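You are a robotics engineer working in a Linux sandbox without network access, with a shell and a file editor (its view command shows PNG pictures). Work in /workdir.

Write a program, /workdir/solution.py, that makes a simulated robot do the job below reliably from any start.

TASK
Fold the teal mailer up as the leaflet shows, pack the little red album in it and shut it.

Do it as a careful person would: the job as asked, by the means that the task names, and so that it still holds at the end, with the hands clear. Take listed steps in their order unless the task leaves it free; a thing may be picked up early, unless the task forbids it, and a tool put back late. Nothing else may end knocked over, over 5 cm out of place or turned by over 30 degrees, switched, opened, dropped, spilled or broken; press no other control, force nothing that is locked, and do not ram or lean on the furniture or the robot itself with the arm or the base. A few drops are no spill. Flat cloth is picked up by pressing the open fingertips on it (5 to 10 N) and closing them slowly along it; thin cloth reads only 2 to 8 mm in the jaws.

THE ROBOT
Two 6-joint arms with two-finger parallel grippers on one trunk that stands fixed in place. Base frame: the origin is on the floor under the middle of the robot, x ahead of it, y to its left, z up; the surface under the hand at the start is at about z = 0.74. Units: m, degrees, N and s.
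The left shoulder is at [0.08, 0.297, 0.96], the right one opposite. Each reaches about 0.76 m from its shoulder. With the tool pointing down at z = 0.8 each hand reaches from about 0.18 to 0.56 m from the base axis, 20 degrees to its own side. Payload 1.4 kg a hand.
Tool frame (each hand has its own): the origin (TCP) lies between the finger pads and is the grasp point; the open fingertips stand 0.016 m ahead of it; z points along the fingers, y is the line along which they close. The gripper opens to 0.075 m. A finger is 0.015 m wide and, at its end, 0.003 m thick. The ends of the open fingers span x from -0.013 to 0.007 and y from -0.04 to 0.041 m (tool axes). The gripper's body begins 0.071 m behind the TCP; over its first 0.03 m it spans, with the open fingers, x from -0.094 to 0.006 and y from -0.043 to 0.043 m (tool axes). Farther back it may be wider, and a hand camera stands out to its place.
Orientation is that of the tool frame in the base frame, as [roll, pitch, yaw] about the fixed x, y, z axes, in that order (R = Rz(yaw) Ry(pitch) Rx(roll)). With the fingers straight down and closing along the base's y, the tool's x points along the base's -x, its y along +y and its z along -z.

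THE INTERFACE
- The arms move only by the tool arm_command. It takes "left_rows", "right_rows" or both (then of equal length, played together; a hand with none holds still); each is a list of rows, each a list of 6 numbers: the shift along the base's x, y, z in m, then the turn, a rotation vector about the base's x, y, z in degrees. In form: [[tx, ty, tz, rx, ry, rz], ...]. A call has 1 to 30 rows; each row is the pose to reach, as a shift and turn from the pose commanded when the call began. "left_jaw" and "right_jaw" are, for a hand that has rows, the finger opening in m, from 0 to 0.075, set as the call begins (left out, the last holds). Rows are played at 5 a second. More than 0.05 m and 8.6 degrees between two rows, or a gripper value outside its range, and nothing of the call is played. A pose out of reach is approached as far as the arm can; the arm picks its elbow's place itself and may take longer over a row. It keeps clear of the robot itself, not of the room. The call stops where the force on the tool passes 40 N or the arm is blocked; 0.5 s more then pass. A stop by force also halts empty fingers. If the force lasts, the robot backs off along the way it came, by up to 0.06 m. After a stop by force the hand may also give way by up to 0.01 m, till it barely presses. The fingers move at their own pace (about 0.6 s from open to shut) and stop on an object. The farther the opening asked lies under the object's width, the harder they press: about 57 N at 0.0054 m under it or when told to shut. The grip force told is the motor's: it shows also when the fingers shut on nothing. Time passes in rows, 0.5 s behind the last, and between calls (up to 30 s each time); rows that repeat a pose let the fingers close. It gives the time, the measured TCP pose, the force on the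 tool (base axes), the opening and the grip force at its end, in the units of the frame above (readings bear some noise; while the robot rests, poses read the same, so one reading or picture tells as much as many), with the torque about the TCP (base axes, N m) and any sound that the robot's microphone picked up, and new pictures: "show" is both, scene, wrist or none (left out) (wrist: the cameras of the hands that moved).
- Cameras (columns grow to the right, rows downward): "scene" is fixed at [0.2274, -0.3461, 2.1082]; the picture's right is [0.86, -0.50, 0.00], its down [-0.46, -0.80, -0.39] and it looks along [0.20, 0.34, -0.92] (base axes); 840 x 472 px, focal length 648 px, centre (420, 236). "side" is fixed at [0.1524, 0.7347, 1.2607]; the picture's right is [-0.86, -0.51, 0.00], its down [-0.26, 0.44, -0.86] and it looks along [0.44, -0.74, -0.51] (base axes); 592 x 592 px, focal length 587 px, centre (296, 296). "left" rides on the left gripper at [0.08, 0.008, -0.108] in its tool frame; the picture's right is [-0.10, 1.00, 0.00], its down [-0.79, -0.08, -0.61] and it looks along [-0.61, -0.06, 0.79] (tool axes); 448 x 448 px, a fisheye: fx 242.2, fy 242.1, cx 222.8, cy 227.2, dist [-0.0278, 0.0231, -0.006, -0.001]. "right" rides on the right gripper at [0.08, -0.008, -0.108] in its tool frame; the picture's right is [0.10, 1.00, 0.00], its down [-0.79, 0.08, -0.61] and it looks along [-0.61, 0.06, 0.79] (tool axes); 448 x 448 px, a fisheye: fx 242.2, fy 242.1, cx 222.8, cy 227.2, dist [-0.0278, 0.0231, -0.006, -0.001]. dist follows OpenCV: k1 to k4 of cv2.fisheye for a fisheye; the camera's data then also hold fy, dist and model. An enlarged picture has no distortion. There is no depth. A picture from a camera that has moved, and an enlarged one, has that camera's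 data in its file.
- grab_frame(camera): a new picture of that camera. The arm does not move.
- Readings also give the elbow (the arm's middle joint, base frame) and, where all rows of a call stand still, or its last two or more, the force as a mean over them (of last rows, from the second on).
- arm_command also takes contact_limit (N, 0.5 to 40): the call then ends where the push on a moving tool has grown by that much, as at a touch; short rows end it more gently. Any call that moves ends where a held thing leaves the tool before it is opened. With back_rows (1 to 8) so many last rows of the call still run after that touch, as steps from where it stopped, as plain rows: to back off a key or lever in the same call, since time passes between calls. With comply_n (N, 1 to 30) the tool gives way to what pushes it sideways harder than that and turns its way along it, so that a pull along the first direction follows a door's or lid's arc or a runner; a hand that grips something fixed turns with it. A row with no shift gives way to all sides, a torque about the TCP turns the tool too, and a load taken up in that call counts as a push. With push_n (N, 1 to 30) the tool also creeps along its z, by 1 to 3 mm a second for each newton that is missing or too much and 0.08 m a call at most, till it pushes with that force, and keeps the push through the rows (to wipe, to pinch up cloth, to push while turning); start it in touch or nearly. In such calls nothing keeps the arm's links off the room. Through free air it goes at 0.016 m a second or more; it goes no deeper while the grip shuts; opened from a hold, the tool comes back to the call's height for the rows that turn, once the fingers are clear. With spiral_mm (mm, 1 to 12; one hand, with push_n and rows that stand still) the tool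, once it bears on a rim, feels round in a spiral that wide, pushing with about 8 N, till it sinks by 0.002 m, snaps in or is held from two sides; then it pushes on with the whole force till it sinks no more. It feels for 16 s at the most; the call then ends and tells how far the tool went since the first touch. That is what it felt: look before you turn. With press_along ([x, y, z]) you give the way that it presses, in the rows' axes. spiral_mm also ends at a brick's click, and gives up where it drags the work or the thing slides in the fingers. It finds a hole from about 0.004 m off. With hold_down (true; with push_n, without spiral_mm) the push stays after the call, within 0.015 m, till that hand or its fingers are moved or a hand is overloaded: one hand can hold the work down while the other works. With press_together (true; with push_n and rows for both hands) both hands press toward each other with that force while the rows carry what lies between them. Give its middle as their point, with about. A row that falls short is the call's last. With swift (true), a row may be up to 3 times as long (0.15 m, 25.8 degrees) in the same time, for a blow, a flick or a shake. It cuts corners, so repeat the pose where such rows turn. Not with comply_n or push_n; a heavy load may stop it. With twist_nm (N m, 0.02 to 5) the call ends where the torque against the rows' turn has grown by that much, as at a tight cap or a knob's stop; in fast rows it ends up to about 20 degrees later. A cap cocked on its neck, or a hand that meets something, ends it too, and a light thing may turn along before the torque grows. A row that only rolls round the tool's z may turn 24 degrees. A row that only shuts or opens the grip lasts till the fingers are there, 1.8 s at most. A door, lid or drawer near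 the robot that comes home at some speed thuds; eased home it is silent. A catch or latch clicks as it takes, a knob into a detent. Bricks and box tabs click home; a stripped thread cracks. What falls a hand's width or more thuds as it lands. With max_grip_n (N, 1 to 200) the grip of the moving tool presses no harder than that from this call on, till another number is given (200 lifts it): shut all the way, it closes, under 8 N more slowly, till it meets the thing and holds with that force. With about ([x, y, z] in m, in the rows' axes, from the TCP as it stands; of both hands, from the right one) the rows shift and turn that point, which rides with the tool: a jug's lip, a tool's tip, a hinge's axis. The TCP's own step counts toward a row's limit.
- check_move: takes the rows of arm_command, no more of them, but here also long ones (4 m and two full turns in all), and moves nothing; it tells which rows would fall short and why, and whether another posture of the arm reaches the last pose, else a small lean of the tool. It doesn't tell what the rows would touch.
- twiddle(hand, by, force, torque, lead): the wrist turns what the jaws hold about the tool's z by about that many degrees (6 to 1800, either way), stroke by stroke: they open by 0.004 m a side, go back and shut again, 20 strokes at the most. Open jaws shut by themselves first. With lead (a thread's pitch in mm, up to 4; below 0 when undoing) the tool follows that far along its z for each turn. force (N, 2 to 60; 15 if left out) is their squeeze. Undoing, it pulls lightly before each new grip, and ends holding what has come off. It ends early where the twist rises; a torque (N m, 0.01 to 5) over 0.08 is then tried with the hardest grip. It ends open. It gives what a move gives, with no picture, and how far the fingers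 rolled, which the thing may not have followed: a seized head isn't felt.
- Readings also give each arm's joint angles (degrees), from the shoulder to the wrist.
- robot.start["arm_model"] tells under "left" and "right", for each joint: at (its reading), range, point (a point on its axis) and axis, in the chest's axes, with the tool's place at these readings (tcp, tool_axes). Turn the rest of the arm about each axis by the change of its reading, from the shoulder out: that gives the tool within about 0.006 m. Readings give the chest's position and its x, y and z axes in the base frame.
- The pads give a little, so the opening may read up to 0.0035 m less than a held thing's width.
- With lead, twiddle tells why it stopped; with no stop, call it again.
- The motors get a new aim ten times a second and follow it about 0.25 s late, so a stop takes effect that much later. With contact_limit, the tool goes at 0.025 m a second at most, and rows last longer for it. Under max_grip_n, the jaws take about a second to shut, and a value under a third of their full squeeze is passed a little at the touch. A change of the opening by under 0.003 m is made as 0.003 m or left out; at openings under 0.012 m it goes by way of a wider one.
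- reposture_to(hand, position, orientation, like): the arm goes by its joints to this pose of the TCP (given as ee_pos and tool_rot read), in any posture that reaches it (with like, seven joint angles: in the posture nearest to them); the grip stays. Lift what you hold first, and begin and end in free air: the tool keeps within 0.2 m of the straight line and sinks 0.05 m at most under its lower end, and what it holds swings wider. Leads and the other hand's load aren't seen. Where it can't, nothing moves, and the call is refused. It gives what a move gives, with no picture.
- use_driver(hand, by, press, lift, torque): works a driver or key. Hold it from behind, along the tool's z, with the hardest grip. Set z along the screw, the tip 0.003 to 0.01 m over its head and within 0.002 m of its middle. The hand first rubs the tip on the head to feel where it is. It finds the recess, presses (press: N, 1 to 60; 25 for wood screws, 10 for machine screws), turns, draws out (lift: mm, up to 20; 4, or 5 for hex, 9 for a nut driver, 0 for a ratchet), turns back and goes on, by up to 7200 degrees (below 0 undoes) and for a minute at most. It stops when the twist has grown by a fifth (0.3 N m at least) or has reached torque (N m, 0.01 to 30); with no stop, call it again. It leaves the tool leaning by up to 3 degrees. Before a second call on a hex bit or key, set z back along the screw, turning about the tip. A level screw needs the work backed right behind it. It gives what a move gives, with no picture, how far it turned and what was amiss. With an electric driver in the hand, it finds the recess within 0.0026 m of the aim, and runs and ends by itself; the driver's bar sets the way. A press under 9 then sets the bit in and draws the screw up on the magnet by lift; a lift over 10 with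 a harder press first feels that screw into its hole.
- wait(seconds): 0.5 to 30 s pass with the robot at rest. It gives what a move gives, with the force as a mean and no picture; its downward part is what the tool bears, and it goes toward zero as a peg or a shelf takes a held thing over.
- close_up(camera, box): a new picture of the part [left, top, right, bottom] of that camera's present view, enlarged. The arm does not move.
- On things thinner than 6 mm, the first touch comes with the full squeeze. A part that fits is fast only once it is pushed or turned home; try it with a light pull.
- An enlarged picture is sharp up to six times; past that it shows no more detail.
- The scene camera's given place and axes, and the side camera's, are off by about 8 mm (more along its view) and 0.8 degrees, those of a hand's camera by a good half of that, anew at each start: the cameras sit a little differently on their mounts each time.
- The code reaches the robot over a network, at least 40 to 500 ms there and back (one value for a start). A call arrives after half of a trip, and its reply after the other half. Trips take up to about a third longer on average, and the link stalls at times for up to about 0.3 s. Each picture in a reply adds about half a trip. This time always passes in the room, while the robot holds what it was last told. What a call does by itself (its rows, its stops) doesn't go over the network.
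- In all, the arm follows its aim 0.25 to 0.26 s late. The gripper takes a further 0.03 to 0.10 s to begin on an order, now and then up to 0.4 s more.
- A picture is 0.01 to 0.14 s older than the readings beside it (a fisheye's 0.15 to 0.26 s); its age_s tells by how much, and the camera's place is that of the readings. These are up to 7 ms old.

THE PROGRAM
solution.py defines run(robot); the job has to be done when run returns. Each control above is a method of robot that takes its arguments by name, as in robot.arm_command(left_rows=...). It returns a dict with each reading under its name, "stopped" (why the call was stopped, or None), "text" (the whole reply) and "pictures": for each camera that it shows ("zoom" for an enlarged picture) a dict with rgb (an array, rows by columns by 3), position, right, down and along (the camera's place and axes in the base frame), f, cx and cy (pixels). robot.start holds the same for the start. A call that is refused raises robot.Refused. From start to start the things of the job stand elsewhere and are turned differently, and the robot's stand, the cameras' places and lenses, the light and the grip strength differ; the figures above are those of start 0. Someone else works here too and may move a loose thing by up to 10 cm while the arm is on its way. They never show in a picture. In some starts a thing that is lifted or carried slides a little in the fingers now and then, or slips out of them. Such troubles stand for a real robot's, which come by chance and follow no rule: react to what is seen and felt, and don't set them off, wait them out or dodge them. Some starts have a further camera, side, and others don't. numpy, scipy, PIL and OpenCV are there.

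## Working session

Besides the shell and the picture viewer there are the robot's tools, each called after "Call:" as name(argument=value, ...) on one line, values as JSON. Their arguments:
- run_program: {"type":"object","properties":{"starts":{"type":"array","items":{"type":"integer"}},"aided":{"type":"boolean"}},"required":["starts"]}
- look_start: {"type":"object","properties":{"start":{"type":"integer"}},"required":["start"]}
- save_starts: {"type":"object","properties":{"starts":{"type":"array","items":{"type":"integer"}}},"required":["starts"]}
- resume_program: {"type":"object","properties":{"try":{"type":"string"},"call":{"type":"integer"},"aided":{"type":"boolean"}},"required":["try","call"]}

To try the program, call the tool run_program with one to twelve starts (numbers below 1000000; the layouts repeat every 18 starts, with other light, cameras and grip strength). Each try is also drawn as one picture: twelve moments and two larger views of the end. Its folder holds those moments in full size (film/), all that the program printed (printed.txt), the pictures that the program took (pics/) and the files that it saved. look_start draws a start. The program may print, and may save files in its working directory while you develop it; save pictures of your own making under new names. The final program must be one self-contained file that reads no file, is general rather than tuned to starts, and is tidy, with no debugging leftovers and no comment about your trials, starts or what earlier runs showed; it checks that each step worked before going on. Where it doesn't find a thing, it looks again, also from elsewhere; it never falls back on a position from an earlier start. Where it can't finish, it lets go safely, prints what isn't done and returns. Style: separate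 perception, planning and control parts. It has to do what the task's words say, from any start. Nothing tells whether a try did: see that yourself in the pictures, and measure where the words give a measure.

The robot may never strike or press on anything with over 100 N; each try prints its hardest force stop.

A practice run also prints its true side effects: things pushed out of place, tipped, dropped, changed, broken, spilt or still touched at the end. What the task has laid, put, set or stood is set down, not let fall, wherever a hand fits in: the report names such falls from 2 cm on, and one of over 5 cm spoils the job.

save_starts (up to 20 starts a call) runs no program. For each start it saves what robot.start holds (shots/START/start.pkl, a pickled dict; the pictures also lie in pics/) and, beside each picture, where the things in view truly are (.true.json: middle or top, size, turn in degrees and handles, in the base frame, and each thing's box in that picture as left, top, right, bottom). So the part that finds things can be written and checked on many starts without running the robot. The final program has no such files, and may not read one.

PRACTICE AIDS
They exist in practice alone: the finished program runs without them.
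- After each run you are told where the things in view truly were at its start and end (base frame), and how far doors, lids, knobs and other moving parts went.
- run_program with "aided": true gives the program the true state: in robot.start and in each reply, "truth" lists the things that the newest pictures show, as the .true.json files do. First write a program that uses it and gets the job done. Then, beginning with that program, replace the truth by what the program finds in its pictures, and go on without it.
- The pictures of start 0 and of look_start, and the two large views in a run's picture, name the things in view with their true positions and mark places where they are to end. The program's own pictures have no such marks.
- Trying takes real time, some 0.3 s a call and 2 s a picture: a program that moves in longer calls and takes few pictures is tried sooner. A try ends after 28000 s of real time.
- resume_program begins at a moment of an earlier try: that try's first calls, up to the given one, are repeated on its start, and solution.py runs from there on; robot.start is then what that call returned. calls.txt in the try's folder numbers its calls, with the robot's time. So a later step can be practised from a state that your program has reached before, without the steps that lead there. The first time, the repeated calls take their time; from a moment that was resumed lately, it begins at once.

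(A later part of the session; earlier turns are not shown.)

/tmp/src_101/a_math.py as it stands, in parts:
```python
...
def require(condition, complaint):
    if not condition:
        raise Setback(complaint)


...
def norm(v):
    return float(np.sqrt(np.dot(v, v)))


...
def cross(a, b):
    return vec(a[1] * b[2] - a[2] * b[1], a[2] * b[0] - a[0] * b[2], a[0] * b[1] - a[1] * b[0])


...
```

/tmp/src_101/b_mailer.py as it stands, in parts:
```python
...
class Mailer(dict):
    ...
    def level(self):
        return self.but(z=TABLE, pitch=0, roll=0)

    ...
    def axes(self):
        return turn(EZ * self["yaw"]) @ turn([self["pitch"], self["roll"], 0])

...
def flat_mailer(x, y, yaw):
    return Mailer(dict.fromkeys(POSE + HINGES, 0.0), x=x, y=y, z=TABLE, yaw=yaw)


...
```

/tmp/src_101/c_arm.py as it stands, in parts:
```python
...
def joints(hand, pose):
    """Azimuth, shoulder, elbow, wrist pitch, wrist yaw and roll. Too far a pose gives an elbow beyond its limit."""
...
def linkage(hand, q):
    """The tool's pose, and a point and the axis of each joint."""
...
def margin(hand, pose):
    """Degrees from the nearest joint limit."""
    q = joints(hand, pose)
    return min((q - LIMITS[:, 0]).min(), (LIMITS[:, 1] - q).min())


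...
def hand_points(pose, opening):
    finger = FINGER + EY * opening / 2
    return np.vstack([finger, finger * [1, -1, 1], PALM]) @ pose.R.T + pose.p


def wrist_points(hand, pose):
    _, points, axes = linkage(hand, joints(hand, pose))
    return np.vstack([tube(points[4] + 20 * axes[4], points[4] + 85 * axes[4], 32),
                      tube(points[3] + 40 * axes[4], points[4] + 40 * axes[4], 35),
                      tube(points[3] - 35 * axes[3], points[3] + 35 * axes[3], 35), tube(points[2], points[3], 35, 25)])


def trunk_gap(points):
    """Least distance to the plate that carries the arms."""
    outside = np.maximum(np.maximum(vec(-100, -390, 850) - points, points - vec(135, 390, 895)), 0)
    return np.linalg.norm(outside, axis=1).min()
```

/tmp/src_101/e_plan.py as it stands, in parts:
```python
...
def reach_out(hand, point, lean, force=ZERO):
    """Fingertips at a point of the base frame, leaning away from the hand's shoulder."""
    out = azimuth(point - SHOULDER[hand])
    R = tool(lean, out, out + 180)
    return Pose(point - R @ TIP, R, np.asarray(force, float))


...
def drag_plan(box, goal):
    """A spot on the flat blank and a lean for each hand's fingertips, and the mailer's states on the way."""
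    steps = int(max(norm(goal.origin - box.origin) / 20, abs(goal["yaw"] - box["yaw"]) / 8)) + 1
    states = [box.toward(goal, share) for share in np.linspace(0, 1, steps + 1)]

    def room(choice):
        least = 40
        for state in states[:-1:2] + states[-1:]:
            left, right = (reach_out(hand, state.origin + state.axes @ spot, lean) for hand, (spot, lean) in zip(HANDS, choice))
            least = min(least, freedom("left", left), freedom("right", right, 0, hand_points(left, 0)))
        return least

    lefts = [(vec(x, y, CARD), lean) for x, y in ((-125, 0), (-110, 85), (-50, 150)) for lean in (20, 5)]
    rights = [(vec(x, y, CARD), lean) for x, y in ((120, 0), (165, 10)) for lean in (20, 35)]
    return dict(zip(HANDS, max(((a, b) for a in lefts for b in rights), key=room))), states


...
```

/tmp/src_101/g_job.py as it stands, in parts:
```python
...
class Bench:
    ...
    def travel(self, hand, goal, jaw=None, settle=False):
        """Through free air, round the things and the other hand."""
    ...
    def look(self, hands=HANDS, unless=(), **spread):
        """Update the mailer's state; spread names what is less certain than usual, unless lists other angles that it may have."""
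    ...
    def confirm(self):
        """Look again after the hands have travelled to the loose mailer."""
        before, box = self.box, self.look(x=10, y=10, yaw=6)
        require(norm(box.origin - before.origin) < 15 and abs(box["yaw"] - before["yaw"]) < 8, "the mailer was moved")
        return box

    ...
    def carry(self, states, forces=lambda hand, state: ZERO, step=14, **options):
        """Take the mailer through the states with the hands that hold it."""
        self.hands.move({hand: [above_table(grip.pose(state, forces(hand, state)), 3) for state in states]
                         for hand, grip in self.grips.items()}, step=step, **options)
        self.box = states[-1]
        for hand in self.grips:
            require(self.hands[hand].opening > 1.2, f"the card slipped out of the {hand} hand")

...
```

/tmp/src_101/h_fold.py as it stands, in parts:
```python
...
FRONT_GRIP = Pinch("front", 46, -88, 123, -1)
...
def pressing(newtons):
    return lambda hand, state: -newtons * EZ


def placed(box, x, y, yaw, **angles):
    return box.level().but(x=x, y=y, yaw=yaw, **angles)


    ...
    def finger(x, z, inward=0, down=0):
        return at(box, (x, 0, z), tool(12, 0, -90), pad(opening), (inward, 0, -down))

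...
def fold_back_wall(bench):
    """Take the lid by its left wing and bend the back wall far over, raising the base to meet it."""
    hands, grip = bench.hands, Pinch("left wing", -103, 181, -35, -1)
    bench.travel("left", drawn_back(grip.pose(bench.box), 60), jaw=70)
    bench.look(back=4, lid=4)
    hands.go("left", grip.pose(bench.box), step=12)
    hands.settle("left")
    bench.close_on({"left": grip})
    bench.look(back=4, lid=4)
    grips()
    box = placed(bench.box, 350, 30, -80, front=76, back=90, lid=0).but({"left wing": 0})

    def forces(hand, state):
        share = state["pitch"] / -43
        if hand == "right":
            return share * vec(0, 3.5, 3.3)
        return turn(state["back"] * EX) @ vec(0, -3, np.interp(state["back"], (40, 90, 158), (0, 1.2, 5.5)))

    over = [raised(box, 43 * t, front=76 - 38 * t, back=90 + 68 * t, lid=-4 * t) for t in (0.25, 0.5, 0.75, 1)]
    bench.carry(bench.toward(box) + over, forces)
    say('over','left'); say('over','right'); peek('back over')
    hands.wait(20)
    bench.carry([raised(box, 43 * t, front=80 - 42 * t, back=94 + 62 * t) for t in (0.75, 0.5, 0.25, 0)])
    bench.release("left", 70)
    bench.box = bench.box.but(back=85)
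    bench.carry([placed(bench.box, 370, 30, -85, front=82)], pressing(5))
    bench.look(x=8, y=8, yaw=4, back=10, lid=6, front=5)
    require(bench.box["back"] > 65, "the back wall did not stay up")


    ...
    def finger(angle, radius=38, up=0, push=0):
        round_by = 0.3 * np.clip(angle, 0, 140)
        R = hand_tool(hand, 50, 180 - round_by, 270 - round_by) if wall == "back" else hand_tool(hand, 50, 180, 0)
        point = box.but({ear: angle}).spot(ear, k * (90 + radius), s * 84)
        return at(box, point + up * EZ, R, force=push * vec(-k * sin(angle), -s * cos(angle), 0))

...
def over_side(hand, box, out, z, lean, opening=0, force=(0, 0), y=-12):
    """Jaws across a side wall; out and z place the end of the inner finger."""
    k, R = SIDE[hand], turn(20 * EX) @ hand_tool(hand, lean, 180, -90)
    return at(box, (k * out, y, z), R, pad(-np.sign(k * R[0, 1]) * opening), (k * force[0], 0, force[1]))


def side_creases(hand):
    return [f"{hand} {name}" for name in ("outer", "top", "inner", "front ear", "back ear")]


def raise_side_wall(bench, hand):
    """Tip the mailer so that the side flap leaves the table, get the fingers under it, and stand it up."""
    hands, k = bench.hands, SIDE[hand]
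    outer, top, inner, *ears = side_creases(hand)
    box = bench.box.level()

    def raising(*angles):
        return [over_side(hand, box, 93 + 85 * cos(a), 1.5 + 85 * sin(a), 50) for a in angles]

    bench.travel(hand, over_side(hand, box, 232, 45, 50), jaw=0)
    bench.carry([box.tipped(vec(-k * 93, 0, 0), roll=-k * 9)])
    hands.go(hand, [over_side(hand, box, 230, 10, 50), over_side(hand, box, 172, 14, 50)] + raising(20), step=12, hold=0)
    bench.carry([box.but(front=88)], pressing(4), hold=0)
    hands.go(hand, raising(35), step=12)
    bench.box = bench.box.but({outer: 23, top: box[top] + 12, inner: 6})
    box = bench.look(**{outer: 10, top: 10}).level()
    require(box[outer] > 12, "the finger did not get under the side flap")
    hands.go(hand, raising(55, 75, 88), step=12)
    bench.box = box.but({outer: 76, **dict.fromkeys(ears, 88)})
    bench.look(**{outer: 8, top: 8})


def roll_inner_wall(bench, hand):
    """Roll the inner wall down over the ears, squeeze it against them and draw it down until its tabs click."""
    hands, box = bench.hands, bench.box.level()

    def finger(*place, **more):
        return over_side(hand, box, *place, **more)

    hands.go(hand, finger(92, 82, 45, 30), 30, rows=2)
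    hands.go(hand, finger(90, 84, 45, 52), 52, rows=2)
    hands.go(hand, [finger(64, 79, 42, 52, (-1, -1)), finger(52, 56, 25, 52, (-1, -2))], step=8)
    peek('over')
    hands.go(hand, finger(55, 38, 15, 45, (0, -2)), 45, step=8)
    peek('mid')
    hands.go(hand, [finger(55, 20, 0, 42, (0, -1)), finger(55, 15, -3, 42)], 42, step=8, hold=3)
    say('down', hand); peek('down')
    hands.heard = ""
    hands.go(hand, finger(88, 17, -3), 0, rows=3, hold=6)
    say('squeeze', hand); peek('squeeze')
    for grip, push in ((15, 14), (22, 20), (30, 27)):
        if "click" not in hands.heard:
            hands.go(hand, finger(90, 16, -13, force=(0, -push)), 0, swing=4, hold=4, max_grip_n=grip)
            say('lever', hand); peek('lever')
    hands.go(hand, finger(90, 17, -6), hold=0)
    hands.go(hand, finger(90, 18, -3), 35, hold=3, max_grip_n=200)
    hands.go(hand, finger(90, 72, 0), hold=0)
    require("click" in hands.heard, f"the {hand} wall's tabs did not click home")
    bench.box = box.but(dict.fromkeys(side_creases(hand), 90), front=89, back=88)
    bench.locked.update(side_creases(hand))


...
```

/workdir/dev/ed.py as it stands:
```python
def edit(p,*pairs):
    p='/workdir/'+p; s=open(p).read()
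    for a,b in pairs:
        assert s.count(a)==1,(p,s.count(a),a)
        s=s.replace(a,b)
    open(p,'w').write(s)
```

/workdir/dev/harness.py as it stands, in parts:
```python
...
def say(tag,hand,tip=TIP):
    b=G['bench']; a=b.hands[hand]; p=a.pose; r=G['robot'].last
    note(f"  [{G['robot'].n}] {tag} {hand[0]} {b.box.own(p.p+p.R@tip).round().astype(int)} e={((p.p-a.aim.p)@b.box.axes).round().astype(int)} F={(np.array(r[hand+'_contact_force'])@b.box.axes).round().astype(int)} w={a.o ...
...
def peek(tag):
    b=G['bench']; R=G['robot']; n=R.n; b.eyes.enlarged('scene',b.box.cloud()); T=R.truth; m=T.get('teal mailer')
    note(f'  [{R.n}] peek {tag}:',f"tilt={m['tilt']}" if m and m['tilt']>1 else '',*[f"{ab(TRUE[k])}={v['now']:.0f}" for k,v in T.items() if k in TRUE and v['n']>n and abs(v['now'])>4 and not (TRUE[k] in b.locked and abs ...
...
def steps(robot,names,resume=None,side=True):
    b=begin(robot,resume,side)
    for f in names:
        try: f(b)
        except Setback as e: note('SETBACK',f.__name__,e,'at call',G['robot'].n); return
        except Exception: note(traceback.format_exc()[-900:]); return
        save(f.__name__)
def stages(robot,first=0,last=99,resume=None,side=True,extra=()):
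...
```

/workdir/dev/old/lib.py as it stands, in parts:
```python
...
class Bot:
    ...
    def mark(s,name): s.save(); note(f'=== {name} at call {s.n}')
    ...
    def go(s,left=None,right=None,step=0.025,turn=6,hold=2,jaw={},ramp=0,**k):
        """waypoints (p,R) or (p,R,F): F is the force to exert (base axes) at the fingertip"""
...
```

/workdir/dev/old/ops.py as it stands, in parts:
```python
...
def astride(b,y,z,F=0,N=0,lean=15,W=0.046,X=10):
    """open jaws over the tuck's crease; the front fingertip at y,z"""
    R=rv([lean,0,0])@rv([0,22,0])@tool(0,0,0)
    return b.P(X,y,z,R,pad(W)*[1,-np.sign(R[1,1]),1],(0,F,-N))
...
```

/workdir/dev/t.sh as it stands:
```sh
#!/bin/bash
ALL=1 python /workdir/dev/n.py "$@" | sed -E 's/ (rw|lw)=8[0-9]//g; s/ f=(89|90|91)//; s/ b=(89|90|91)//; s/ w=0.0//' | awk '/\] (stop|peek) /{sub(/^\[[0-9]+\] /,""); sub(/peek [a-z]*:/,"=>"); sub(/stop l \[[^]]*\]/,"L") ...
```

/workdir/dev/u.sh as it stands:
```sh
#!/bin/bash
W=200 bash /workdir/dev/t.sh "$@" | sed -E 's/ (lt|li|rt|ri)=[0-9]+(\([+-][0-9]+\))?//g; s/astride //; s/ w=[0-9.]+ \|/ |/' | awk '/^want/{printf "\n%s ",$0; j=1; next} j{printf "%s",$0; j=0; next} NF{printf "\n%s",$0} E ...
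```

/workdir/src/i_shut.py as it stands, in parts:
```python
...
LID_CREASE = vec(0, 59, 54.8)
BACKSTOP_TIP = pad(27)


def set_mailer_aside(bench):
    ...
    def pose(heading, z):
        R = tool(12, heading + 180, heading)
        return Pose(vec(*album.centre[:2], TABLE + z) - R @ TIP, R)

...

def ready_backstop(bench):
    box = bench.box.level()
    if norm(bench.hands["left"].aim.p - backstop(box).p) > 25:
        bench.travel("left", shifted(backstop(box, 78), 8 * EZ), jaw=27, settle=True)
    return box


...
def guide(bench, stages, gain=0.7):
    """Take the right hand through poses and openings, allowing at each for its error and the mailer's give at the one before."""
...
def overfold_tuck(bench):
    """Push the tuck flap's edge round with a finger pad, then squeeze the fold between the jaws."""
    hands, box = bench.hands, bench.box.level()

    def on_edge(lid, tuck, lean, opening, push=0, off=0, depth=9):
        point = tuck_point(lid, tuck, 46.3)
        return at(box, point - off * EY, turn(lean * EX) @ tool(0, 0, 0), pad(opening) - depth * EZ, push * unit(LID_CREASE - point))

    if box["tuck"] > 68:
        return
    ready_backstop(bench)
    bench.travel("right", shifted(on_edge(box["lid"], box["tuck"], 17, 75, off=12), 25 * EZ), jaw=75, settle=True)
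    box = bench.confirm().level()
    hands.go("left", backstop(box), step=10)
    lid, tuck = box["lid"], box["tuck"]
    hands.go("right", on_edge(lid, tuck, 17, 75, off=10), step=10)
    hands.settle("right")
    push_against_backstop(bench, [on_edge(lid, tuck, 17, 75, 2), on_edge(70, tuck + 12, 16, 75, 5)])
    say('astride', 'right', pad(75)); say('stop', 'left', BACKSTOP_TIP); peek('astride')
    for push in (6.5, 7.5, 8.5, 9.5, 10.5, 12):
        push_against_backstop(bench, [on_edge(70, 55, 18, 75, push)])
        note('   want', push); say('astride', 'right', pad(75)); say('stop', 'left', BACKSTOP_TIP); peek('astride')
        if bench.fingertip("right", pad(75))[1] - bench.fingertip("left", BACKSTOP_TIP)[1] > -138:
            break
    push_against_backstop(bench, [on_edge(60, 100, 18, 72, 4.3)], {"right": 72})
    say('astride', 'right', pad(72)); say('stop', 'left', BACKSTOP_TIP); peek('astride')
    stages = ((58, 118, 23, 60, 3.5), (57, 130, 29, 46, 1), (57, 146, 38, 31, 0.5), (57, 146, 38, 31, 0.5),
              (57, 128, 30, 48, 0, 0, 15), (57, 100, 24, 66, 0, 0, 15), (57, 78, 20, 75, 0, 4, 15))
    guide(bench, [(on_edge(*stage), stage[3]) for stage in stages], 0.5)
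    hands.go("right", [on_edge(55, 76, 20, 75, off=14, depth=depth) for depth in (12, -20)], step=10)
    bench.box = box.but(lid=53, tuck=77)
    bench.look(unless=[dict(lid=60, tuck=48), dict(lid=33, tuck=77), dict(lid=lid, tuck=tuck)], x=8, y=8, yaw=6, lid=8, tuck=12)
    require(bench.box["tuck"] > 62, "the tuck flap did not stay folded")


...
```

```bash
cd /workdir; cat > dev/t6.py <<'E'
import sys; sys.path.insert(0,'/workdir/src')
from i_shut import *
np.set_printoptions(precision=0,suppress=True,linewidth=200)
def led(hand,pose,contact=TIP):
    q=joints(hand,pose); _,pts,ax=linkage(hand,q)
    give=np.cross(ax,pose.p+pose.R@contact-pts)@pose.force/STIFFNESS
    return linkage(hand,q+give)[0]
def body(hand,pose,o): return np.vstack([hand_points(pose,o),wrist_points(hand,pose)])
def gap(L,ol,R,orr):
    A=body('left',L,ol); B=body('right',R,orr); d,i=cKDTree(B).query(A); k=d.argmin()
    return round(d[k]),((A[k]-L.p)@L.R).round(),((B[i[k]]-R.p)@R.R).round()
if __name__=='__main__':
  for yaw in (-85,-95,-75):
    box=flat_mailer(374,32,yaw).but(front=88)
    R=led('right',FRONT_GRIP.pose(box,-4*EZ))
    print(yaw)
    for a,k in (((92,82,45,30),{}),((64,79,42,52,(-1,-1)),{}),((52,56,25,52,(-1,-2)),{}),((55,20,0,42,(0,-1)),{}),((55,15,-3,42),{}),((88,17,-3),{}),((90,16,-13),dict(force=(0,-14))),((90,16,-13),dict(force=(0,-27))),((90,72,0,35),{}),((86,57,0),dict(force=(0,-12)))):
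        o=a[3] if len(a)>3 else 0
        print('  ',a,k,*[gap(led('left',over_side('left',box,*a,**k,y=y)),o,R,2)[0] for y in (-12,0)],gap(led('left',over_side('left',box,*a,**k)),o,R,2)[1:], margin('left',led('left',over_side('left',box,*a,**k))).round())
E
python dev/t6.py
```

```text
-85
   (92, 82, 45, 30) {} 105 108 (array([  5., -17.,  16.]), array([-94., -27., -58.])) 34.0
   (64, 79, 42, 52, (-1, -1)) {} 80 84 (array([  5., -30.,   9.]), array([-94., -27., -58.])) 35.0
   (52, 56, 25, 52, (-1, -2)) {} 61 62 (array([  6., -52., -48.]), array([-94., -27., -58.])) 39.0
   (55, 20, 0, 42, (0, -1)) {} 38 39 (array([-11., -47., -75.]), array([-94., -27., -58.])) 52.0
   (55, 15, -3, 42) {} 32 33 (array([ -78.,  -71., -162.]), array([-118.,  -48., -145.])) 55.0
   (88, 17, -3) {} 44 45 (array([ -80.,  -70., -161.]), array([-118.,  -48., -145.])) 53.0
   (90, 16, -13) {'force': (0, -14)} 18 24 (array([ -83.,  -81., -180.]), array([ -95.,  -68., -135.])) 59.0
   (90, 16, -13) {'force': (0, -27)} 13 20 (array([ -71.,  -74., -162.]), array([-94., -43., -71.])) 58.0
   (90, 72, 0, 35) {} 71 72 (array([  6., -43., -48.]), array([-94., -27., -58.])) 51.0
   (86, 57, 0) {'force': (0, -12)} 54 62 (array([ -92.,  -77., -159.]), array([-118.,  -48., -145.])) 51.0
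-95
   (92, 82, 45, 30) {} 106 109 (array([  5., -18.,  16.]), array([-94., -27., -58.])) 44.0
   (64, 79, 42, 52, (-1, -1)) {} 81 84 (array([  5., -30.,   9.]), array([-94., -27., -58.])) 46.0
   (52, 56, 25, 52, (-1, -2)) {} 63 63 (array([  6., -52., -48.]), array([-94., -27., -58.])) 46.0
   (55, 20, 0, 42, (0, -1)) {} 39 40 (array([-11., -47., -75.]), array([-94., -27., -58.])) 54.0
   (55, 15, -3, 42) {} 35 35 (array([  6., -43., -95.]), array([-94., -14., -58.])) 55.0
   (88, 17, -3) {} 47 47 (array([  6., -43., -95.]), array([-94., -14., -58.])) 54.0
   (90, 16, -13) {'force': (0, -14)} 28 33 (array([ -72.,  -46., -205.]), array([-121.,  -39., -137.])) 58.0
   (90, 16, -13) {'force': (0, -27)} 22 28 (array([ -75.,  -59., -161.]), array([-94., -43., -71.])) 57.0
   (90, 72, 0, 35) {} 73 74 (array([  6., -44., -48.]), array([-94., -27., -58.])) 54.0
   (86, 57, 0) {'force': (0, -12)} 61 61 (array([-23., -43., -71.]), array([-94., -27., -58.])) 53.0
-75
   (92, 82, 45, 30) {} 103 107 (array([  5., -17.,  16.]), array([-94., -27., -58.])) 23.0
   (64, 79, 42, 52, (-1, -1)) {} 79 83 (array([  5., -30.,   9.]), array([-94., -27., -58.])) 26.0
   (52, 56, 25, 52, (-1, -2)) {} 60 60 (array([  6., -52., -48.]), array([-94., -27., -58.])) 34.0
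   (55, 20, 0, 42, (0, -1)) {} 31 36 (array([ -72.,  -86., -162.]), array([-110.,  -62., -158.])) 52.0
   (55, 15, -3, 42) {} 21 24 (array([ -70.,  -87., -163.]), array([-103.,  -65., -143.])) 55.0
   (88, 17, -3) {} 33 37 (array([ -72.,  -86., -163.]), array([-103.,  -65., -143.])) 53.0
   (90, 16, -13) {'force': (0, -14)} 10 15 (array([ -55.,  -78., -164.]), array([-94., -43., -95.])) 56.0
   (90, 16, -13) {'force': (0, -27)} 5 11 (array([ -54.,  -78., -163.]), array([-94., -43., -71.])) 57.0
   (90, 72, 0, 35) {} 68 70 (array([  6., -44., -48.]), array([-94., -27., -58.])) 50.0
   (86, 57, 0) {'force': (0, -12)} 49 51 (array([ -74.,  -85., -161.]), array([-110.,  -62., -158.])) 51.0
```

```bash
cd /workdir; cat > dev/t7.py <<'E'
import sys; sys.path.insert(0,'/workdir/dev')
from t6 import *
L={0:(379,133,-105),1:(286,99,-66),2:(348,107,-29),3:(402,168,-118),4:(316,151,-67),5:(384,166,-28),6:(409,111,-58),7:(348,140,-110),8:(469,113,-73),9:(330,177,-89),10:(318,116,-26),11:(435,196,-66),12:(403,-2,-78),13:(358,215,-78),14:(430,47,-79),15:(268,124,-29),16:(414,163,-96),17:(338,124,-61)}
for k,v in L.items():
    box=flat_mailer(*v); spots,states=drag_plan(box,WORK_PLACE); out=[]
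    for h in HANDS:
        P=[reach_out(h,s.origin+s.axes@spots[h][0],spots[h][1],-8*EZ) for s in states]
        C=[led(h,p) for p in P]
        out+=[spots[h][0][:2],spots[h][1],'trunk',round(min(trunk_gap(hand_points(p,0)) for p in P)),round(min(trunk_gap(body(h,p,0)) for p in C)),'margin',round(min(margin(h,p) for p in C)),joints(h,C[0]) if h=='left' else '']
    print(k,*out)
E
python dev/t7.py
```

```text
0 [-125.    0.] 20 trunk 81 66 margin 38 [ -8.  30. 127.   8.  -0.   0.] [120.   0.] 20 trunk 102 90 margin 67 
1 [-110.   85.] 5 trunk 70 66 margin 43 [-14.  26. 132.  19.  -0.   0.] [120.   0.] 20 trunk 86 75 margin 60 
2 [-110.   85.] 5 trunk 44 40 margin 37 [-16.  22. 138.  16.  -0.   0.] [120.   0.] 20 trunk 138 124 margin 48 
3 [-125.    0.] 20 trunk 81 66 margin 38 [ -3.  38. 114.  14.  -0.   0.] [120.   0.] 20 trunk 106 96 margin 65 
4 [-110.   85.] 20 trunk 72 56 margin 32 [ -3.  21. 143.   1.  -0.  -0.] [120.   0.] 20 trunk 118 106 margin 66 
5 [-110.   85.] 20 trunk 48 33 margin 26 [ -2.  17. 149.  -1.   0.   0.] [120.   0.] 35 trunk 129 108 margin 47 
6 [-125.    0.] 20 trunk 64 49 margin 33 [-16.  21. 142.   2.  -0.  -0.] [120.   0.] 20 trunk 138 124 margin 52 
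7 [-125.    0.] 20 trunk 81 66 margin 38 [ -7.  27. 132.   6.  -0.   0.] [120.   0.] 20 trunk 70 60 margin 63 
8 [-125.    0.] 20 trunk 81 66 margin 38 [-10.  34. 120.  11.   0.   0.] [120.   0.] 20 trunk 138 124 margin 43 
9 [-125.    0.] 20 trunk 49 34 margin 27 [  0.  17. 148.  -1.  -0.  -0.] [120.   0.] 20 trunk 94 84 margin 67 
10 [-50. 150.] 20 trunk 59 44 margin 29 [ -6.  19. 146.   0.   0.  -0.] [120.   0.] 20 trunk 138 124 margin 52 
11 [-125.    0.] 20 trunk 81 66 margin 38 [  2.  26. 135.   5.   0.   0.] [120.   0.] 20 trunk 138 124 margin 15 
12 [-125.    0.] 20 trunk 81 66 margin 38 [-30.  32. 124.   9.  -0.  -0.] [120.   0.] 20 trunk 138 124 margin 63 
13 [-125.    0.] 20 trunk 52 37 margin 28 [  8.  18. 147.  -0.  -0.   0.] [120.   0.] 20 trunk 138 124 margin 54 
14 [-125.    0.] 20 trunk 81 66 margin 38 [-21.  33. 123.  10.   0.   0.] [120.   0.] 20 trunk 138 124 margin 66 
15 [-50. 150.] 5 trunk 48 44 margin 33 [ -5.  22. 139.  16.   0.  -0.] [120.   0.] 20 trunk 129 118 margin 62 
16 [-125.    0.] 20 trunk 81 66 margin 38 [ -2.  32. 124.  10.   0.   0.] [120.   0.] 20 trunk 138 124 margin 61 
17 [-110.   85.] 20 trunk 79 64 margin 35 [ -7.  22. 140.   2.  -0.  -0.] [120.   0.] 20 trunk 138 124 margin 65 
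```

```bash
cd /workdir; cat dev/ed.py; python - <<'E'
import sys; sys.path.insert(0,'/workdir/dev')
from ed import edit
edit('src/e_plan.py',("        least = 40\n","        least = 70\n"),
 ("((-125, 0), (-110, 85), (-50, 150)) for lean in (20, 5)]","((-125, 0), (-110, 85), (-50, 150), (-30, 205)) for lean in (20, 5)]"))
E
python dev/t7.py
```

```text
def edit(p,*pairs):
    p='/workdir/'+p; s=open(p).read()
    for a,b in pairs:
        assert s.count(a)==1,(p,s.count(a),a)
        s=s.replace(a,b)
    open(p,'w').write(s)
0 [-125.    0.] 20 trunk 81 66 margin 38 [ -8.  30. 127.   8.  -0.   0.] [120.   0.] 20 trunk 102 90 margin 67 
1 [-110.   85.] 5 trunk 70 66 margin 43 [-14.  26. 132.  19.  -0.   0.] [120.   0.] 20 trunk 86 75 margin 60 
2 [-50. 150.] 20 trunk 97 81 margin 39 [ -7.  25. 136.   4.  -0.  -0.] [120.   0.] 20 trunk 138 124 margin 48 
3 [-125.    0.] 20 trunk 81 66 margin 38 [ -3.  38. 114.  14.  -0.   0.] [120.   0.] 20 trunk 106 96 margin 65 
4 [-110.   85.] 20 trunk 72 56 margin 32 [ -3.  21. 143.   1.  -0.  -0.] [120.   0.] 20 trunk 118 106 margin 66 
5 [-110.   85.] 5 trunk 79 74 margin 43 [ -2.  26. 132.  19.  -0.   0.] [120.   0.] 35 trunk 129 108 margin 47 
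6 [-125.    0.] 5 trunk 94 90 margin 51 [-16.  31. 124.  22.   0.  -0.] [120.   0.] 20 trunk 138 124 margin 52 
7 [-125.    0.] 20 trunk 81 66 margin 38 [ -7.  27. 132.   6.  -0.   0.] [120.   0.] 35 trunk 72 62 margin 44 
8 [-125.    0.] 20 trunk 81 66 margin 38 [-10.  34. 120.  11.   0.   0.] [120.   0.] 20 trunk 138 124 margin 43 
9 [-125.    0.] 5 trunk 80 76 margin 44 [  0.  26. 131.  19.   0.  -0.] [120.   0.] 20 trunk 94 84 margin 67 
10 [-50. 150.] 5 trunk 90 85 margin 33 [ -6.  28. 128.  20.  -0.  -0.] [120.   0.] 20 trunk 138 124 margin 52 
11 [-125.    0.] 20 trunk 81 66 margin 38 [  2.  26. 135.   5.   0.   0.] [120.   0.] 35 trunk 129 108 margin 49 
12 [-125.    0.] 20 trunk 81 66 margin 38 [-30.  32. 124.   9.  -0.  -0.] [120.   0.] 20 trunk 138 124 margin 63 
13 [-125.    0.] 5 trunk 83 78 margin 45 [  8.  27. 130.  19.  -0.  -0.] [120.   0.] 20 trunk 138 124 margin 54 
14 [-125.    0.] 20 trunk 81 66 margin 38 [-21.  33. 123.  10.   0.   0.] [120.   0.] 20 trunk 138 124 margin 66 
15 [-30. 205.] 20 trunk 62 46 margin 30 [  4.  19. 145.   0.   0.  -0.] [120.   0.] 20 trunk 129 118 margin 62 
16 [-125.    0.] 20 trunk 81 66 margin 38 [ -2.  32. 124.  10.   0.   0.] [120.   0.] 20 trunk 138 124 margin 61 
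17 [-110.   85.] 20 trunk 79 64 margin 35 [ -7.  22. 140.   2.  -0.  -0.] [120.   0.] 20 trunk 138 124 margin 65 
```

```bash
cd /workdir; python - <<'E'
import sys; sys.path.insert(0,'/workdir/dev')
from ed import edit
edit('src/e_plan.py',("(-30, 205)) for lean in (20, 5)]","(-30, 205)) for lean in (20, 12, 5)]"))
edit('src/h_fold.py',("bench.carry([placed(bench.box, 370, 30, -85, front=82)], pressing(5))","bench.carry([placed(bench.box, 370, 30, -92, front=82)], pressing(5))"),
("""        if "click" not in hands.heard:
            hands.go(hand, finger(90, 16, -13, force=(0, -push)), 0, swing=4, hold=4, max_grip_n=grip)
            say('lever', hand); peek('lever')
""","""        if "click" not in hands.heard:
            with suppress(Halt):
                hands.go(hand, finger(90, 16, -13, force=(0, -push)), 0, swing=4, hold=4, max_grip_n=grip)
            say('lever', hand); peek('lever')
    if "click" in hands.heard:
        bench.box = box.but(dict.fromkeys(side_creases(hand), 90), front=89, back=88)
        bench.locked.update(side_creases(hand))
    else:
        bench.box = box.but(zip(side_creases(hand), (52, 37, 65)))
"""),
("""    require("click" in hands.heard, f"the {hand} wall's tabs did not click home")
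    bench.box = box.but(dict.fromkeys(side_creases(hand), 90), front=89, back=88)
    bench.locked.update(side_creases(hand))
""","""    require(f"{hand} outer" in bench.locked, f"the {hand} wall's tabs did not click home")
"""))
E
python dev/t7.py | cut -c1-70 | tr -s ' ' | awk '{printf "%s | ", $0} NR%2==0{print ""}'; cat > solution.py <<'E'
import sys; sys.path.insert(0,'/workdir/dev')
from harness import *
def run(robot): stages(robot,0,8)
E
python dev/dry.py 11 5
```

```text
0 [-125. 0.] 20 trunk 81 66 margin 38 [ -8. 30. 127. 8. -0. 0 | 1 [-110. 85.] 5 trunk 70 66 margin 43 [-14. 26. 132. 19. -0. 0. | 
2 [-50. 150.] 20 trunk 97 81 margin 39 [ -7. 25. 136. 4. -0. -0.] | 3 [-125. 0.] 20 trunk 81 66 margin 38 [ -3. 38. 114. 14. -0. 0 | 
4 [-110. 85.] 20 trunk 72 56 margin 32 [ -3. 21. 143. 1. -0. -0 | 5 [-110. 85.] 5 trunk 79 74 margin 43 [ -2. 26. 132. 19. -0. 0. | 
6 [-125. 0.] 12 trunk 79 70 margin 42 [-16. 26. 133. 13. -0. -0 | 7 [-125. 0.] 20 trunk 81 66 margin 38 [ -7. 27. 132. 6. -0. 0 | 
8 [-125. 0.] 20 trunk 81 66 margin 38 [-10. 34. 120. 11. 0. 0 | 9 [-125. 0.] 5 trunk 80 76 margin 44 [ 0. 26. 131. 19. 0. -0. | 
10 [-50. 150.] 12 trunk 74 65 margin 39 [ -6. 23. 136. 11. -0. -0. | 11 [-125. 0.] 20 trunk 81 66 margin 38 [ 2. 26. 135. 5. 0.  | 
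12 [-125. 0.] 20 trunk 81 66 margin 38 [-30. 32. 124. 9. -0. - | 13 [-125. 0.] 5 trunk 83 78 margin 45 [ 8. 27. 130. 19. -0. -0 | 
14 [-125. 0.] 20 trunk 81 66 margin 38 [-21. 33. 123. 10. 0.  | 15 [-30. 205.] 20 trunk 62 46 margin 30 [ 4. 19. 145. 0. 0. -0. | 
16 [-125. 0.] 20 trunk 81 66 margin 38 [ -2. 32. 124. 10. 0.  | 17 [-110. 85.] 20 trunk 79 64 margin 35 [ -7. 22. 140. 2. -0. - | 
  [342] seat r [ 86 -12  57] e=[0 0 0] F=[0 0 1] w=2.2
  [343] peek seat: 
  [346] seat r [ 89 -12  57] e=[0 0 0] F=[0 0 1] w=2.2
  [347] peek seat: 
=== fold_right_wall done at call 353
call 118: trunk 22  take_front_wall:75
call 119: trunk 22  take_front_wall:76
call 124: trunk 24  take_front_wall:79
call 128: {'r:f': 0} take_front_wall:83
call 144: trunk 24  crease_back_wall:117
call 145: trunk 24  crease_back_wall:118
call 157: {'r:wrist': 1} fold_front_wall:127
call 172: {'l:lw': 0} fold_back_wall:143
call 180: {'r:wrist': 2, 'r:f': 2, 'r:rfe': 2} fold_back_wall:158
call 183: {'r:f': 0} fold_back_wall:161
call 215: {'r:f': 1} raise_side_wall:231
call 217: {'r:f': 2} raise_side_wall:233
call 234: {'l:lt': 2, 'l:li': 0} roll_inner_wall:256
call 236: {'l:lt': 3, 'l:li': 0} roll_inner_wall:259
call 238: {'l:lt': 3, 'l:wrist': 3} roll_inner_wall:271
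call 239: {'l:wrist': 4} roll_inner_wall:272
call 240: {'l:wrist': 5, 'l:t': 6} roll_inner_wall:273
call 241: {'l:t': 6} seat_side_wall:280
call 270: {'l:lt': 5} hold_left_wall:313
call 273: {'l:lt': 4} hold_left_wall:316
call 274: {'l:lt': 5} hold_left_wall:317
call 306: {'l:lfe': 1, 'l:lo': 3, 'l:lt': 2, 'l:li': 4} raise_side_wall:231
call 308: {'l:lt': 1, 'l:li': 5} raise_side_wall:233
call 323: {'r:ri': 2} roll_inner_wall:254
call 325: {'r:wrist': 9, 'r:rt': 2, 'r:ri': 0} roll_inner_wall:256
call 327: {'r:wrist': 9, 'r:rt': 3, 'r:ri': 0} roll_inner_wall:259
call 329: {'r:l': 3, 'r:rw': 4, 'r:rt': 3, 'r:wrist': 2} roll_inner_wall:271
call 330: {'r:wrist': 4, 'r:l': 3, 'r:rw': 4} roll_inner_wall:272
call 331: {'r:wrist': 2, 'r:t': 1} roll_inner_wall:273
call 332: {'r:t': 1} seat_side_wall:280
call 337: {'r:l': 2, 'r:t': 0} seat_side_wall:283
call 338: {'r:l': 2, 'r:t': 1, 'r:rw': 2} seat_side_wall:285
call 340: {'r:l': 2, 'r:t': 1, 'r:rw': 2} seat_side_wall:287
call 341: {'r:l': 2, 'r:t': 0} seat_side_wall:283
call 342: {'r:l': 2, 'r:t': 1, 'r:rw': 2} seat_side_wall:285
call 344: {'r:l': 2, 'r:t': 1, 'r:rw': 2} seat_side_wall:287
call 345: {'r:l': 2, 'r:t': 0} seat_side_wall:283
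call 346: {'r:l': 2, 'r:t': 1, 'r:rw': 1} seat_side_wall:285
call 348: {'r:l': 2, 'r:t': 1, 'r:rw': 1} seat_side_wall:287
call 349: {'r:t': 0} seat_side_wall:288
calls 353 39s
```

```bash
cd /workdir; python - <<'E'
import sys; sys.path.insert(0,'/workdir/dev')
from ed import edit
edit('src/h_fold.py',
("""    bench.box = box.but({outer: 76, **dict.fromkeys(ears, 88)})
    bench.look(**{outer: 8, top: 8})
""","""    bench.box = box.but({outer: 76, **dict.fromkeys(ears, 88)})
    box = bench.look(**{outer: 8, top: 8}).level()
    for out, z, opening in ((92, 82, 30), (90, 84, 52)):
        hands.go(hand, over_side(hand, box, out, z, 45, opening), opening, rows=2)


def raise_creased_wall(bench, hand):
    \"\"\"Stand up a wall that was rolled before and has sprung open.\"\"\"
    bench.travel(hand, over_side(hand, bench.box.level(), 112, 112, 55, 70), jaw=70, settle=True)
    box = bench.confirm().level()
    bench.hands.go(hand, over_side(hand, box, 85, 95, 55, 70), step=8)
"""),
("""    hands.go(hand, finger(92, 82, 45, 30), 30, rows=2)
    hands.go(hand, finger(90, 84, 45, 52), 52, rows=2)
    hands.go(hand, [finger(64, 79, 42, 52, (-1, -1)), finger(52, 56, 25, 52, (-1, -2))], step=8)
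""","""    hands.go(hand, [finger(64, 79, 42, 52, (-1, -1)), finger(52, 56, 25, 52, (-1, -2))], 52, step=8)
"""),
("""        raise_side_wall(bench, hand)
        mark('raise')
""","""        (raise_side_wall if bench.box[f"{hand} inner"] < 35 else raise_creased_wall)(bench, hand)
        mark('raise')
"""))
E
bash dev/u.sh 107; bash dev/u.sh 104 | head -40
```

```text
## start7
[552] [422 21] -49 n580 b1 | t=27 l=74(-4)
[556] r [-1 -89 69] e=[-1 1 0] F=[0 -7 1] | L e=[0 -1 -6] F=[0 5 -1] w=27.3 | => tilt=4 t=43 l=73
want 6.5 [558] r [-1 -81 60] e=[-1 2 1] F=[0 -5 1] | L e=[0 -1 -6] F=[0 7 -1] w=27.6 | => tilt=4 t=59 l=72
want 7.5 [560] r [-1 -73 60] e=[-1 9 3] F=[0 -6 1] | L e=[0 -1 -5] F=[2 7 0] w=27.3 | => tilt=3 t=74 l=68
[562] r [-1 -39 65] e=[-1 13 7] F=[1 -6 1] | L e=[0 -2 -3] F=[0 3 0] w=27.0 | => t=121 l=55
want [-0. 6. -1.] [564] r [0 -35 59] e=[0 3 -1] F=[0 1 -1] | L e=[0 -3 -2] F=[1 5 0] w=27.3 | => t=121 l=54
want [0. 5. 3.] [566] r [0 -26 66] e=[0 3 2] F=[-1 2 0] | L e=[-1 -4 -1] F=[0 0 0] w=27.0 | => t=132 l=49
want [-0. 5. 8.] [568] r [0 -11 75] e=[0 6 8] F=[0 2 1] | L e=[0 -3 0] F=[2 3 -1] w=27.0 | => t=147 l=43
want [-0. 6. 8.] [570] r [0 -10 75] e=[-1 10 12] F=[1 -1 3] | L e=[0 -3 0] F=[2 3 0] w=27.0 | => t=146 l=43
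want [-0. 8. 9.] [572] r [0 -18 66] e=[-1 17 17] F=[0 -3 3] | L e=[0 -2 1] F=[0 2 0] w=27.0 | => t=112 l=38
want [-1. 3. 0.] [574] r [-1 -46 59] e=[-2 16 13] F=[-1 2 0] | L e=[0 -2 1] F=[1 1 -1] w=27.0 | => t=82 l=39
want [-1. -5. -6.] [576] r [-1 -75 62] e=[-2 9 7] F=[-1 1 -1] | L e=[0 -2 1] F=[1 2 -1] w=27.0 | => t=82 l=40
[582] [399 -2] -47 n563 b2 | t=77 l=40(+4)
=== overfold_tuck 582
[590] [406 2] -49 n608 b1 | t=75 l=39(+4)
[594] flap r [0 -38 92] e=[0 5 4] F=[-1 -5 0] | L e=[2 -1 3] F=[0 2 0] w=27.3 | => t=118 l=49
want [1. 4. 3.] [596] r [2 -40 85] e=[1 3 3] F=[1 -1 4] | L e=[3 0 2] F=[-1 1 1] w=27.3 | => t=119 l=53
want [1. 3. 3.] [598] r [1 -43 78] e=[1 5 5] F=[0 -2 4] | L e=[3 0 2] F=[-1 0 1] w=27.3 | => t=118 l=59
want [1. 1. 2.] [600] r [1 -46 70] e=[2 6 6] F=[1 -1 3] | L e=[3 0 2] F=[0 2 2] w=27.3 | => t=116 l=64
want [0. 1. 1.] [602] r [1 -48 62] e=[2 6 6] F=[0 -2 4] | L e=[3 0 2] F=[0 2 1] w=27.3 | => t=114 l=70
want [1. 1. 1.] [604] r [1 -49 58] e=[3 7 7] F=[0 -1 4] | L e=[3 0 2] F=[0 2 0] w=27.3 | => t=113 l=73
want [0. 1. 1.] [606] r [1 -50 56] e=[3 8 8] F=[1 -3 4] | L e=[3 0 1] F=[0 2 1] w=27.3 | => t=112 l=75
[608] open r [0 -69 64] e=[-2 3 4] F=[0 -2 0] | => t=102 l=71
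[614] [405 2] -48 n551 b1 | t=102(+10) l=71
=== enter_tuck 614
[624] [405 1] -48 n483 b14 | t=102(+9) l=71
[625] press r [1 -41 51] e=[1 -4 -5] F=[0 0 8] | => t=88 l=91
[633] [404 3] -48 n387 b12 | t=88 l=91(-3)
=== press_lid 633

## start1
[478] [466 1] -90 n552 b10 | lw=92 l=36
[485] [467 1] -90 n500 b11 | lw=91 l=36
[495] [464 1] -90 n657 b10 | dxy=[0 2](+5) l=35
grips r:47,255,-112 | peek lid down: l=82 t=-18
[504] [425 26] -49 n738 b4 | l=54 t=-6(-4)
=== lower_lid 504
[513] [426 25] -49 n487 b3 | l=54 t=-6
[515] wedge r [-1 -97 56] e=[-1 4 -5] F=[-1 -2 3] | L e=[1 -1 0] F=[0 1 -1] | => l=88 t=8
[517] wedge r [0 -100 43] e=[-1 0 -5] F=[0 -1 3] | L e=[1 -4 0] F=[2 6 -1] | => tilt=11 l=88 t=15
[519] wedge r [0 -89 29] e=[0 1 -3] F=[1 -3 2] | L e=[2 -4 -1] F=[2 7 0] | => tilt=11 l=87 t=40 f=92 b=92
[521] wedge r [0 -84 25] e=[0 -4 -2] F=[1 -3 3] | L e=[1 -4 1] F=[-1 4 0] | => tilt=14 l=86 t=49 f=92 b=92
[523] wedge r [0 -81 25] e=[0 -9 -2] F=[1 -6 2] | L e=[1 -4 2] F=[-1 5 1] | => tilt=15 l=86 t=55 f=92 b=92
[529] [425 25] -49 n563 b2 | l=77 t=27(-6)
=== bend_tuck 529
[537] [426 25] -49 n532 b1 | l=74 t=27(-7)
want [73. 29.] [541] r [0 -96 72] e=[0 -4 -1] F=[0 -5 0] | L e=[2 -1 -1] F=[2 4 -1] | => l=74 t=30
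want [64 48] [543] r [0 -86 81] e=[0 -3 0] F=[0 -7 1] | L e=[2 1 -2] F=[1 6 -1] | => l=68 t=41
want [58 72] [545] r [1 -82 74] e=[1 -12 -6] F=[-1 -9 2] | L e=[1 3 -2] F=[2 6 -2] | => l=68 t=48
want [57 100] [547] r [1 -60 63] e=[1 -8 -6] F=[-1 -4 1] | L e=[2 4 -2] F=[0 5 -1] | => l=63 t=87
want [1. -5. 3.] [549] r [1 -35 67] e=[1 1 3] F=[-1 -3 2] | L e=[1 3 -1] F=[-1 3 -1] | => l=57 t=116
want [1. -5. 2.] [551] r [1 -25 66] e=[2 -1 4] F=[-1 0 0] | L e=[1 4 -1] F=[3 4 -1] | => l=56 t=129
want [1. -4. 1.] [553] r [2 -10 69] e=[2 -3 3] F=[0 0 1] | L e=[0 4 -1] F=[2 3 -2] | => l=58 t=149
want [1. -3. 0.] [555] r [2 -9 68] e=[3 -3 3] F=[1 -4 3] | L e=[1 4 -1] F=[2 4 -2] | => l=58 t=150
want [-0. 2. -0.] [557] r [0 -16 58] e=[2 0 3] F=[0 -3 1] | L e=[1 5 -1] F=[2 3 -1] | => l=56 t=133
want [-1. 3. -3.] [559] r [-1 -38 59] e=[1 2 0] F=[-1 1 0] | L e=[1 5 -1] F=[2 3 -1] | => l=54 t=104
want [-0. -0. -0.] [561] r [0 -60 71] e=[1 1 1] F=[0 -1 -1] | L e=[2 5 -1] F=[1 3 -1] | => l=54 t=83
[567] [429 27] -48 n546 b1 | l=54 t=83
=== overfold_tuck 567
[573] [429 28] -48 n506 b1 | l=54 t=83
[576] flap r [-1 -38 93] e=[-1 3 4] F=[-1 -5 1] | L e=[3 1 6] F=[-1 1 2] | => l=54 t=109
want [-1. -2. 0.] [578] r [-1 -41 83] e=[-1 1 0] F=[1 -1 3] | L e=[3 2 6] F=[1 1 0] | => l=58 t=110
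want [-1. -1. 2.] [580] r [-1 -41 78] e=[-2 1 3] F=[-2 -2 4] | L e=[3 2 6] F=[1 1 1] | => l=61 t=112
want [-1. 2. 2.] [582] r [-1 -41 71] e=[-2 3 3] F=[-1 -2 4] | L e=[3 2 6] F=[0 1 0] | => l=65 t=116
want [-1. 3. 2.] [584] r [-1 -41 66] e=[-2 5 5] F=[-2 -2 4] | L e=[4 2 6] F=[1 2 1] | => l=69 t=116
want [-1. 4. 2.] [586] r [-1 -42 62] e=[-3 8 7] F=[-1 -1 5] | L e=[4 2 6] F=[1 2 1] | => l=71 t=116
want [-0. 3. -0.] [588] r [0 -43 60] e=[-3 10 6] F=[-1 2 0] | L e=[4 1 6] F=[2 2 2] | => l=72 t=116
[590] open r [-2 -63 69] e=[-2 2 3] F=[0 -2 0] | => l=71 t=102
[596] [433 31] -49 n509 b1 | l=71 t=102
```

```bash
cd /workdir; python - <<'E'
import sys; sys.path.insert(0,'/workdir/dev')
from ed import edit
edit('src/i_shut.py',
("""    stages = ((58, 118, 23, 60, 3.5), (57, 130, 29, 46, 1), (57, 146, 38, 31, 0.5), (57, 146, 38, 31, 0.5),
              (57, 128, 30, 48, 0, 0, 15), (57, 100, 24, 66, 0, 0, 15), (57, 78, 20, 75, 0, 4, 15))
    guide(bench, [(on_edge(*stage), stage[3]) for stage in stages], 0.5)
""","""    stages = ((118, 23, 3.5, 13), (133, 29, 2.5, 17), (149, 37, 2, 20), (149, 37, 2, 20), (128, 30, 0.5, 19), (100, 24, 0, 14), (75, 20, 0, 10))
    guide(bench, [astride(*stage) for stage in stages], 0.5)
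"""),
("""    if box["tuck"] > 68:
        return
""","""    def astride(tuck, lean, push, depth, lid=57):
        opening = min(75, (46.3 * sin(tuck) + CARD + depth * sin(lid - lean)) / cos(lid - lean))
        pose = on_edge(lid, tuck, lean, opening, push, depth=depth)
        return pose._replace(force=pose.force - (tuck > 125) * EZ), opening

    if box["tuck"] > 68:
        return
"""),
("""def ready_backstop(bench):
    box = bench.box.level()
""","""def ready_backstop(bench):
    box = bench.box.level()
    require(norm(box.origin - SHUTTING_PLACE.origin) < 80, "the mailer has slid too far from its place")
"""),
("BACKSTOP_TIP = pad(27)\n","BACKSTOP_TIP = pad(27)\nSHUTTING_PLACE = flat_mailer(420, 25, -48)\n"))
E
cat > solution.py <<'E'
import sys; sys.path.insert(0,'/workdir/dev')
from harness import *
def run(robot): steps(robot,[overfold_tuck,enter_tuck,press_lid],resume=('106_start7',545))
E
python dev/dry.py 7 3
```

```text
  [624] press r [  0 -36  56] e=[0 0 0] F=[1 0 0] w=2.2
  [625] peek press: 
=== press_lid done at call 632
call 567: hands 29  push_against_backstop:181
call 569: hands 25  push_against_backstop:181
call 571: hands 22  push_against_backstop:181
call 573: hands 22  push_against_backstop:181
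call 575: hands 22  push_against_backstop:181
call 577: hands 21  push_against_backstop:181
call 579: hands 26  push_against_backstop:181
call 603: {'r:l': 1} push_against_backstop:181
call 605: {'r:l': 3, 'r:t': 4} push_against_backstop:181
call 607: {'r:l': 2, 'r:t': 4} push_against_backstop:181
call 609: {'r:l': 3} push_against_backstop:181
calls 632 10s
```

Call:
resume_program(try="106_start7", call=545, aided=true)

```text
start 7: the program ran to its end; ended at 966 s after 91 calls; force stops 0; side effects: none; picture: runs/108_start7/film.png
truly, at the start (base frame, m): teal mailer middle [0.348, 0.14, 0.741], turned -110.0 degrees; little red album middle [0.427, -0.145, 0.751], turned -20.0 degrees; teal mailer inside top [0.352, 0.139, 0.743], turned -110.0 degrees; teal mailer left front ear middle [0.309, 0.278, 0.741], turned to -0.0 degrees (shut 90.0, open 0.0); teal mailer left outer wall middle [0.39, 0.253, 0.741], turned to -0.0 degrees (shut 90.0, open 0.0); teal mailer front wall middle [0.268, 0.17, 0.741], turned to 0.0 degrees (shut 90.0, open 0.0); teal mailer left wall top middle [0.4, 0.281, 0.741], turned to 0.0 degrees (shut 90.0, open 0.0); teal mailer left inner wall middle [0.41, 0.309, 0.741], turned to 0.0 degrees (shut 90.0, open 0.0); teal mailer left back ear middle [0.467, 0.22, 0.741], turned to 0.0 degrees (shut 90.0, open 0.0); teal mailer back wall middle [0.429, 0.111, 0.741], turned to -0.0 degrees (shut 90.0, open 0.0); teal mailer right front ear middle [0.23, 0.06, 0.741], turned to -0.0 degrees (shut 90.0, open 0.0); teal mailer right outer wall middle [0.307, 0.028, 0.741], turned to -0.0 degrees (shut 90.0, open 0.0); teal mailer left lid wing middle [0.544, 0.177, 0.741], turned to 0.0 degrees (shut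 90.0, open 0.0); teal mailer right wall top middle [0.297, 0.0, 0.741], turned to 0.0 degrees (shut 90.0, open 0.0); teal mailer right back ear middle [0.388, 0.003, 0.741], turned to 0.0 degrees (shut 90.0, open 0.0); teal mailer lid middle [0.508, 0.082, 0.741], turned to -0.0 degrees (shut 90.0, open 0.0)
truly, at the end (base frame, m): teal mailer middle [0.39, -0.001, 0.741], turned -50.0 degrees; teal mailer inside top [0.393, 0.001, 0.743], turned -50.0 degrees; teal mailer left wall top middle [0.332, 0.068, 0.795], turned to 83.3 degrees (shut 90.0, open 0.0); teal mailer left outer wall middle [0.33, 0.07, 0.768], turned to 89.5 degrees (shut 90.0, open 0.0); teal mailer left inner wall middle [0.335, 0.065, 0.769], turned to 95.9 degrees (shut 90.0, open 0.0); teal mailer left lid wing middle [0.337, 0.062, 0.773], turned to 88.8 degrees (shut 90.0, open 0.0); teal mailer right front ear middle [0.423, -0.092, 0.767], turned to 89.5 degrees (shut 90.0, open 0.0); teal mailer front wall middle [0.345, -0.04, 0.768], turned to 89.5 degrees (shut 90.0, open 0.0); teal mailer right wall top middle [0.449, -0.07, 0.794], turned to 90.8 degrees (shut 90.0, open 0.0); teal mailer tuck flap middle [0.347, -0.038, 0.767], turned to 88.2 degrees (shut 90.0, open 0.0); teal mailer right outer wall middle [0.451, -0.073, 0.768], turned to 89.5 degrees (shut 90.0, open 0.0); teal mailer right lid wing middle [0.443, -0.064, 0.773], turned to 88.8 degrees (shut 90.0, open 0.0); teal mailer right inner wall middle [0.446, -0.067, 0.768], turned to 88.4 degrees (shut 90.0, open 0.0); teal mailer back wall middle [0.435, 0.037, 0.768], turned to 91.0 degrees (shut 90.0, open 0.0); teal mailer lid middle [0.391, -0.001, 0.792], turned to 91.3 degrees (shut 90.0, open 0.0)
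truly, parts that move: teal mailer left front ear turns from 90 (shut) to 0 (open) degrees: -0 at the start, -0 to 89.5 on the way, 89.5 at the end; teal mailer left outer wall turns from 90 (shut) to 0 (open) degrees: -0 at the start, -0 to 89.5 on the way, 89.5 at the end; teal mailer front wall turns from 90 (shut) to 0 (open) degrees: 0 at the start, 0 to 90.9 on the way, 89.5 at the end; teal mailer left wall top turns from 90 (shut) to 0 (open) degrees: 0 at the start, 0 to 83.4 on the way, 83.3 at the end; teal mailer left inner wall turns from 90 (shut) to 0 (open) degrees: 0 at the start, 0 to 95.9 on the way, 95.9 at the end; teal mailer left back ear turns from 90 (shut) to 0 (open) degrees: 0 at the start, 0 to 89.5 on the way, 89.5 at the end; teal mailer back wall turns from 90 (shut) to 0 (open) degrees: -0 at the start, -0 to 91.4 on the way, 91 at the end; teal mailer right front ear turns from 90 (shut) to 0 (open) degrees: -0 at the start, -0 to 89.5 on the way, 89.5 at the end
```

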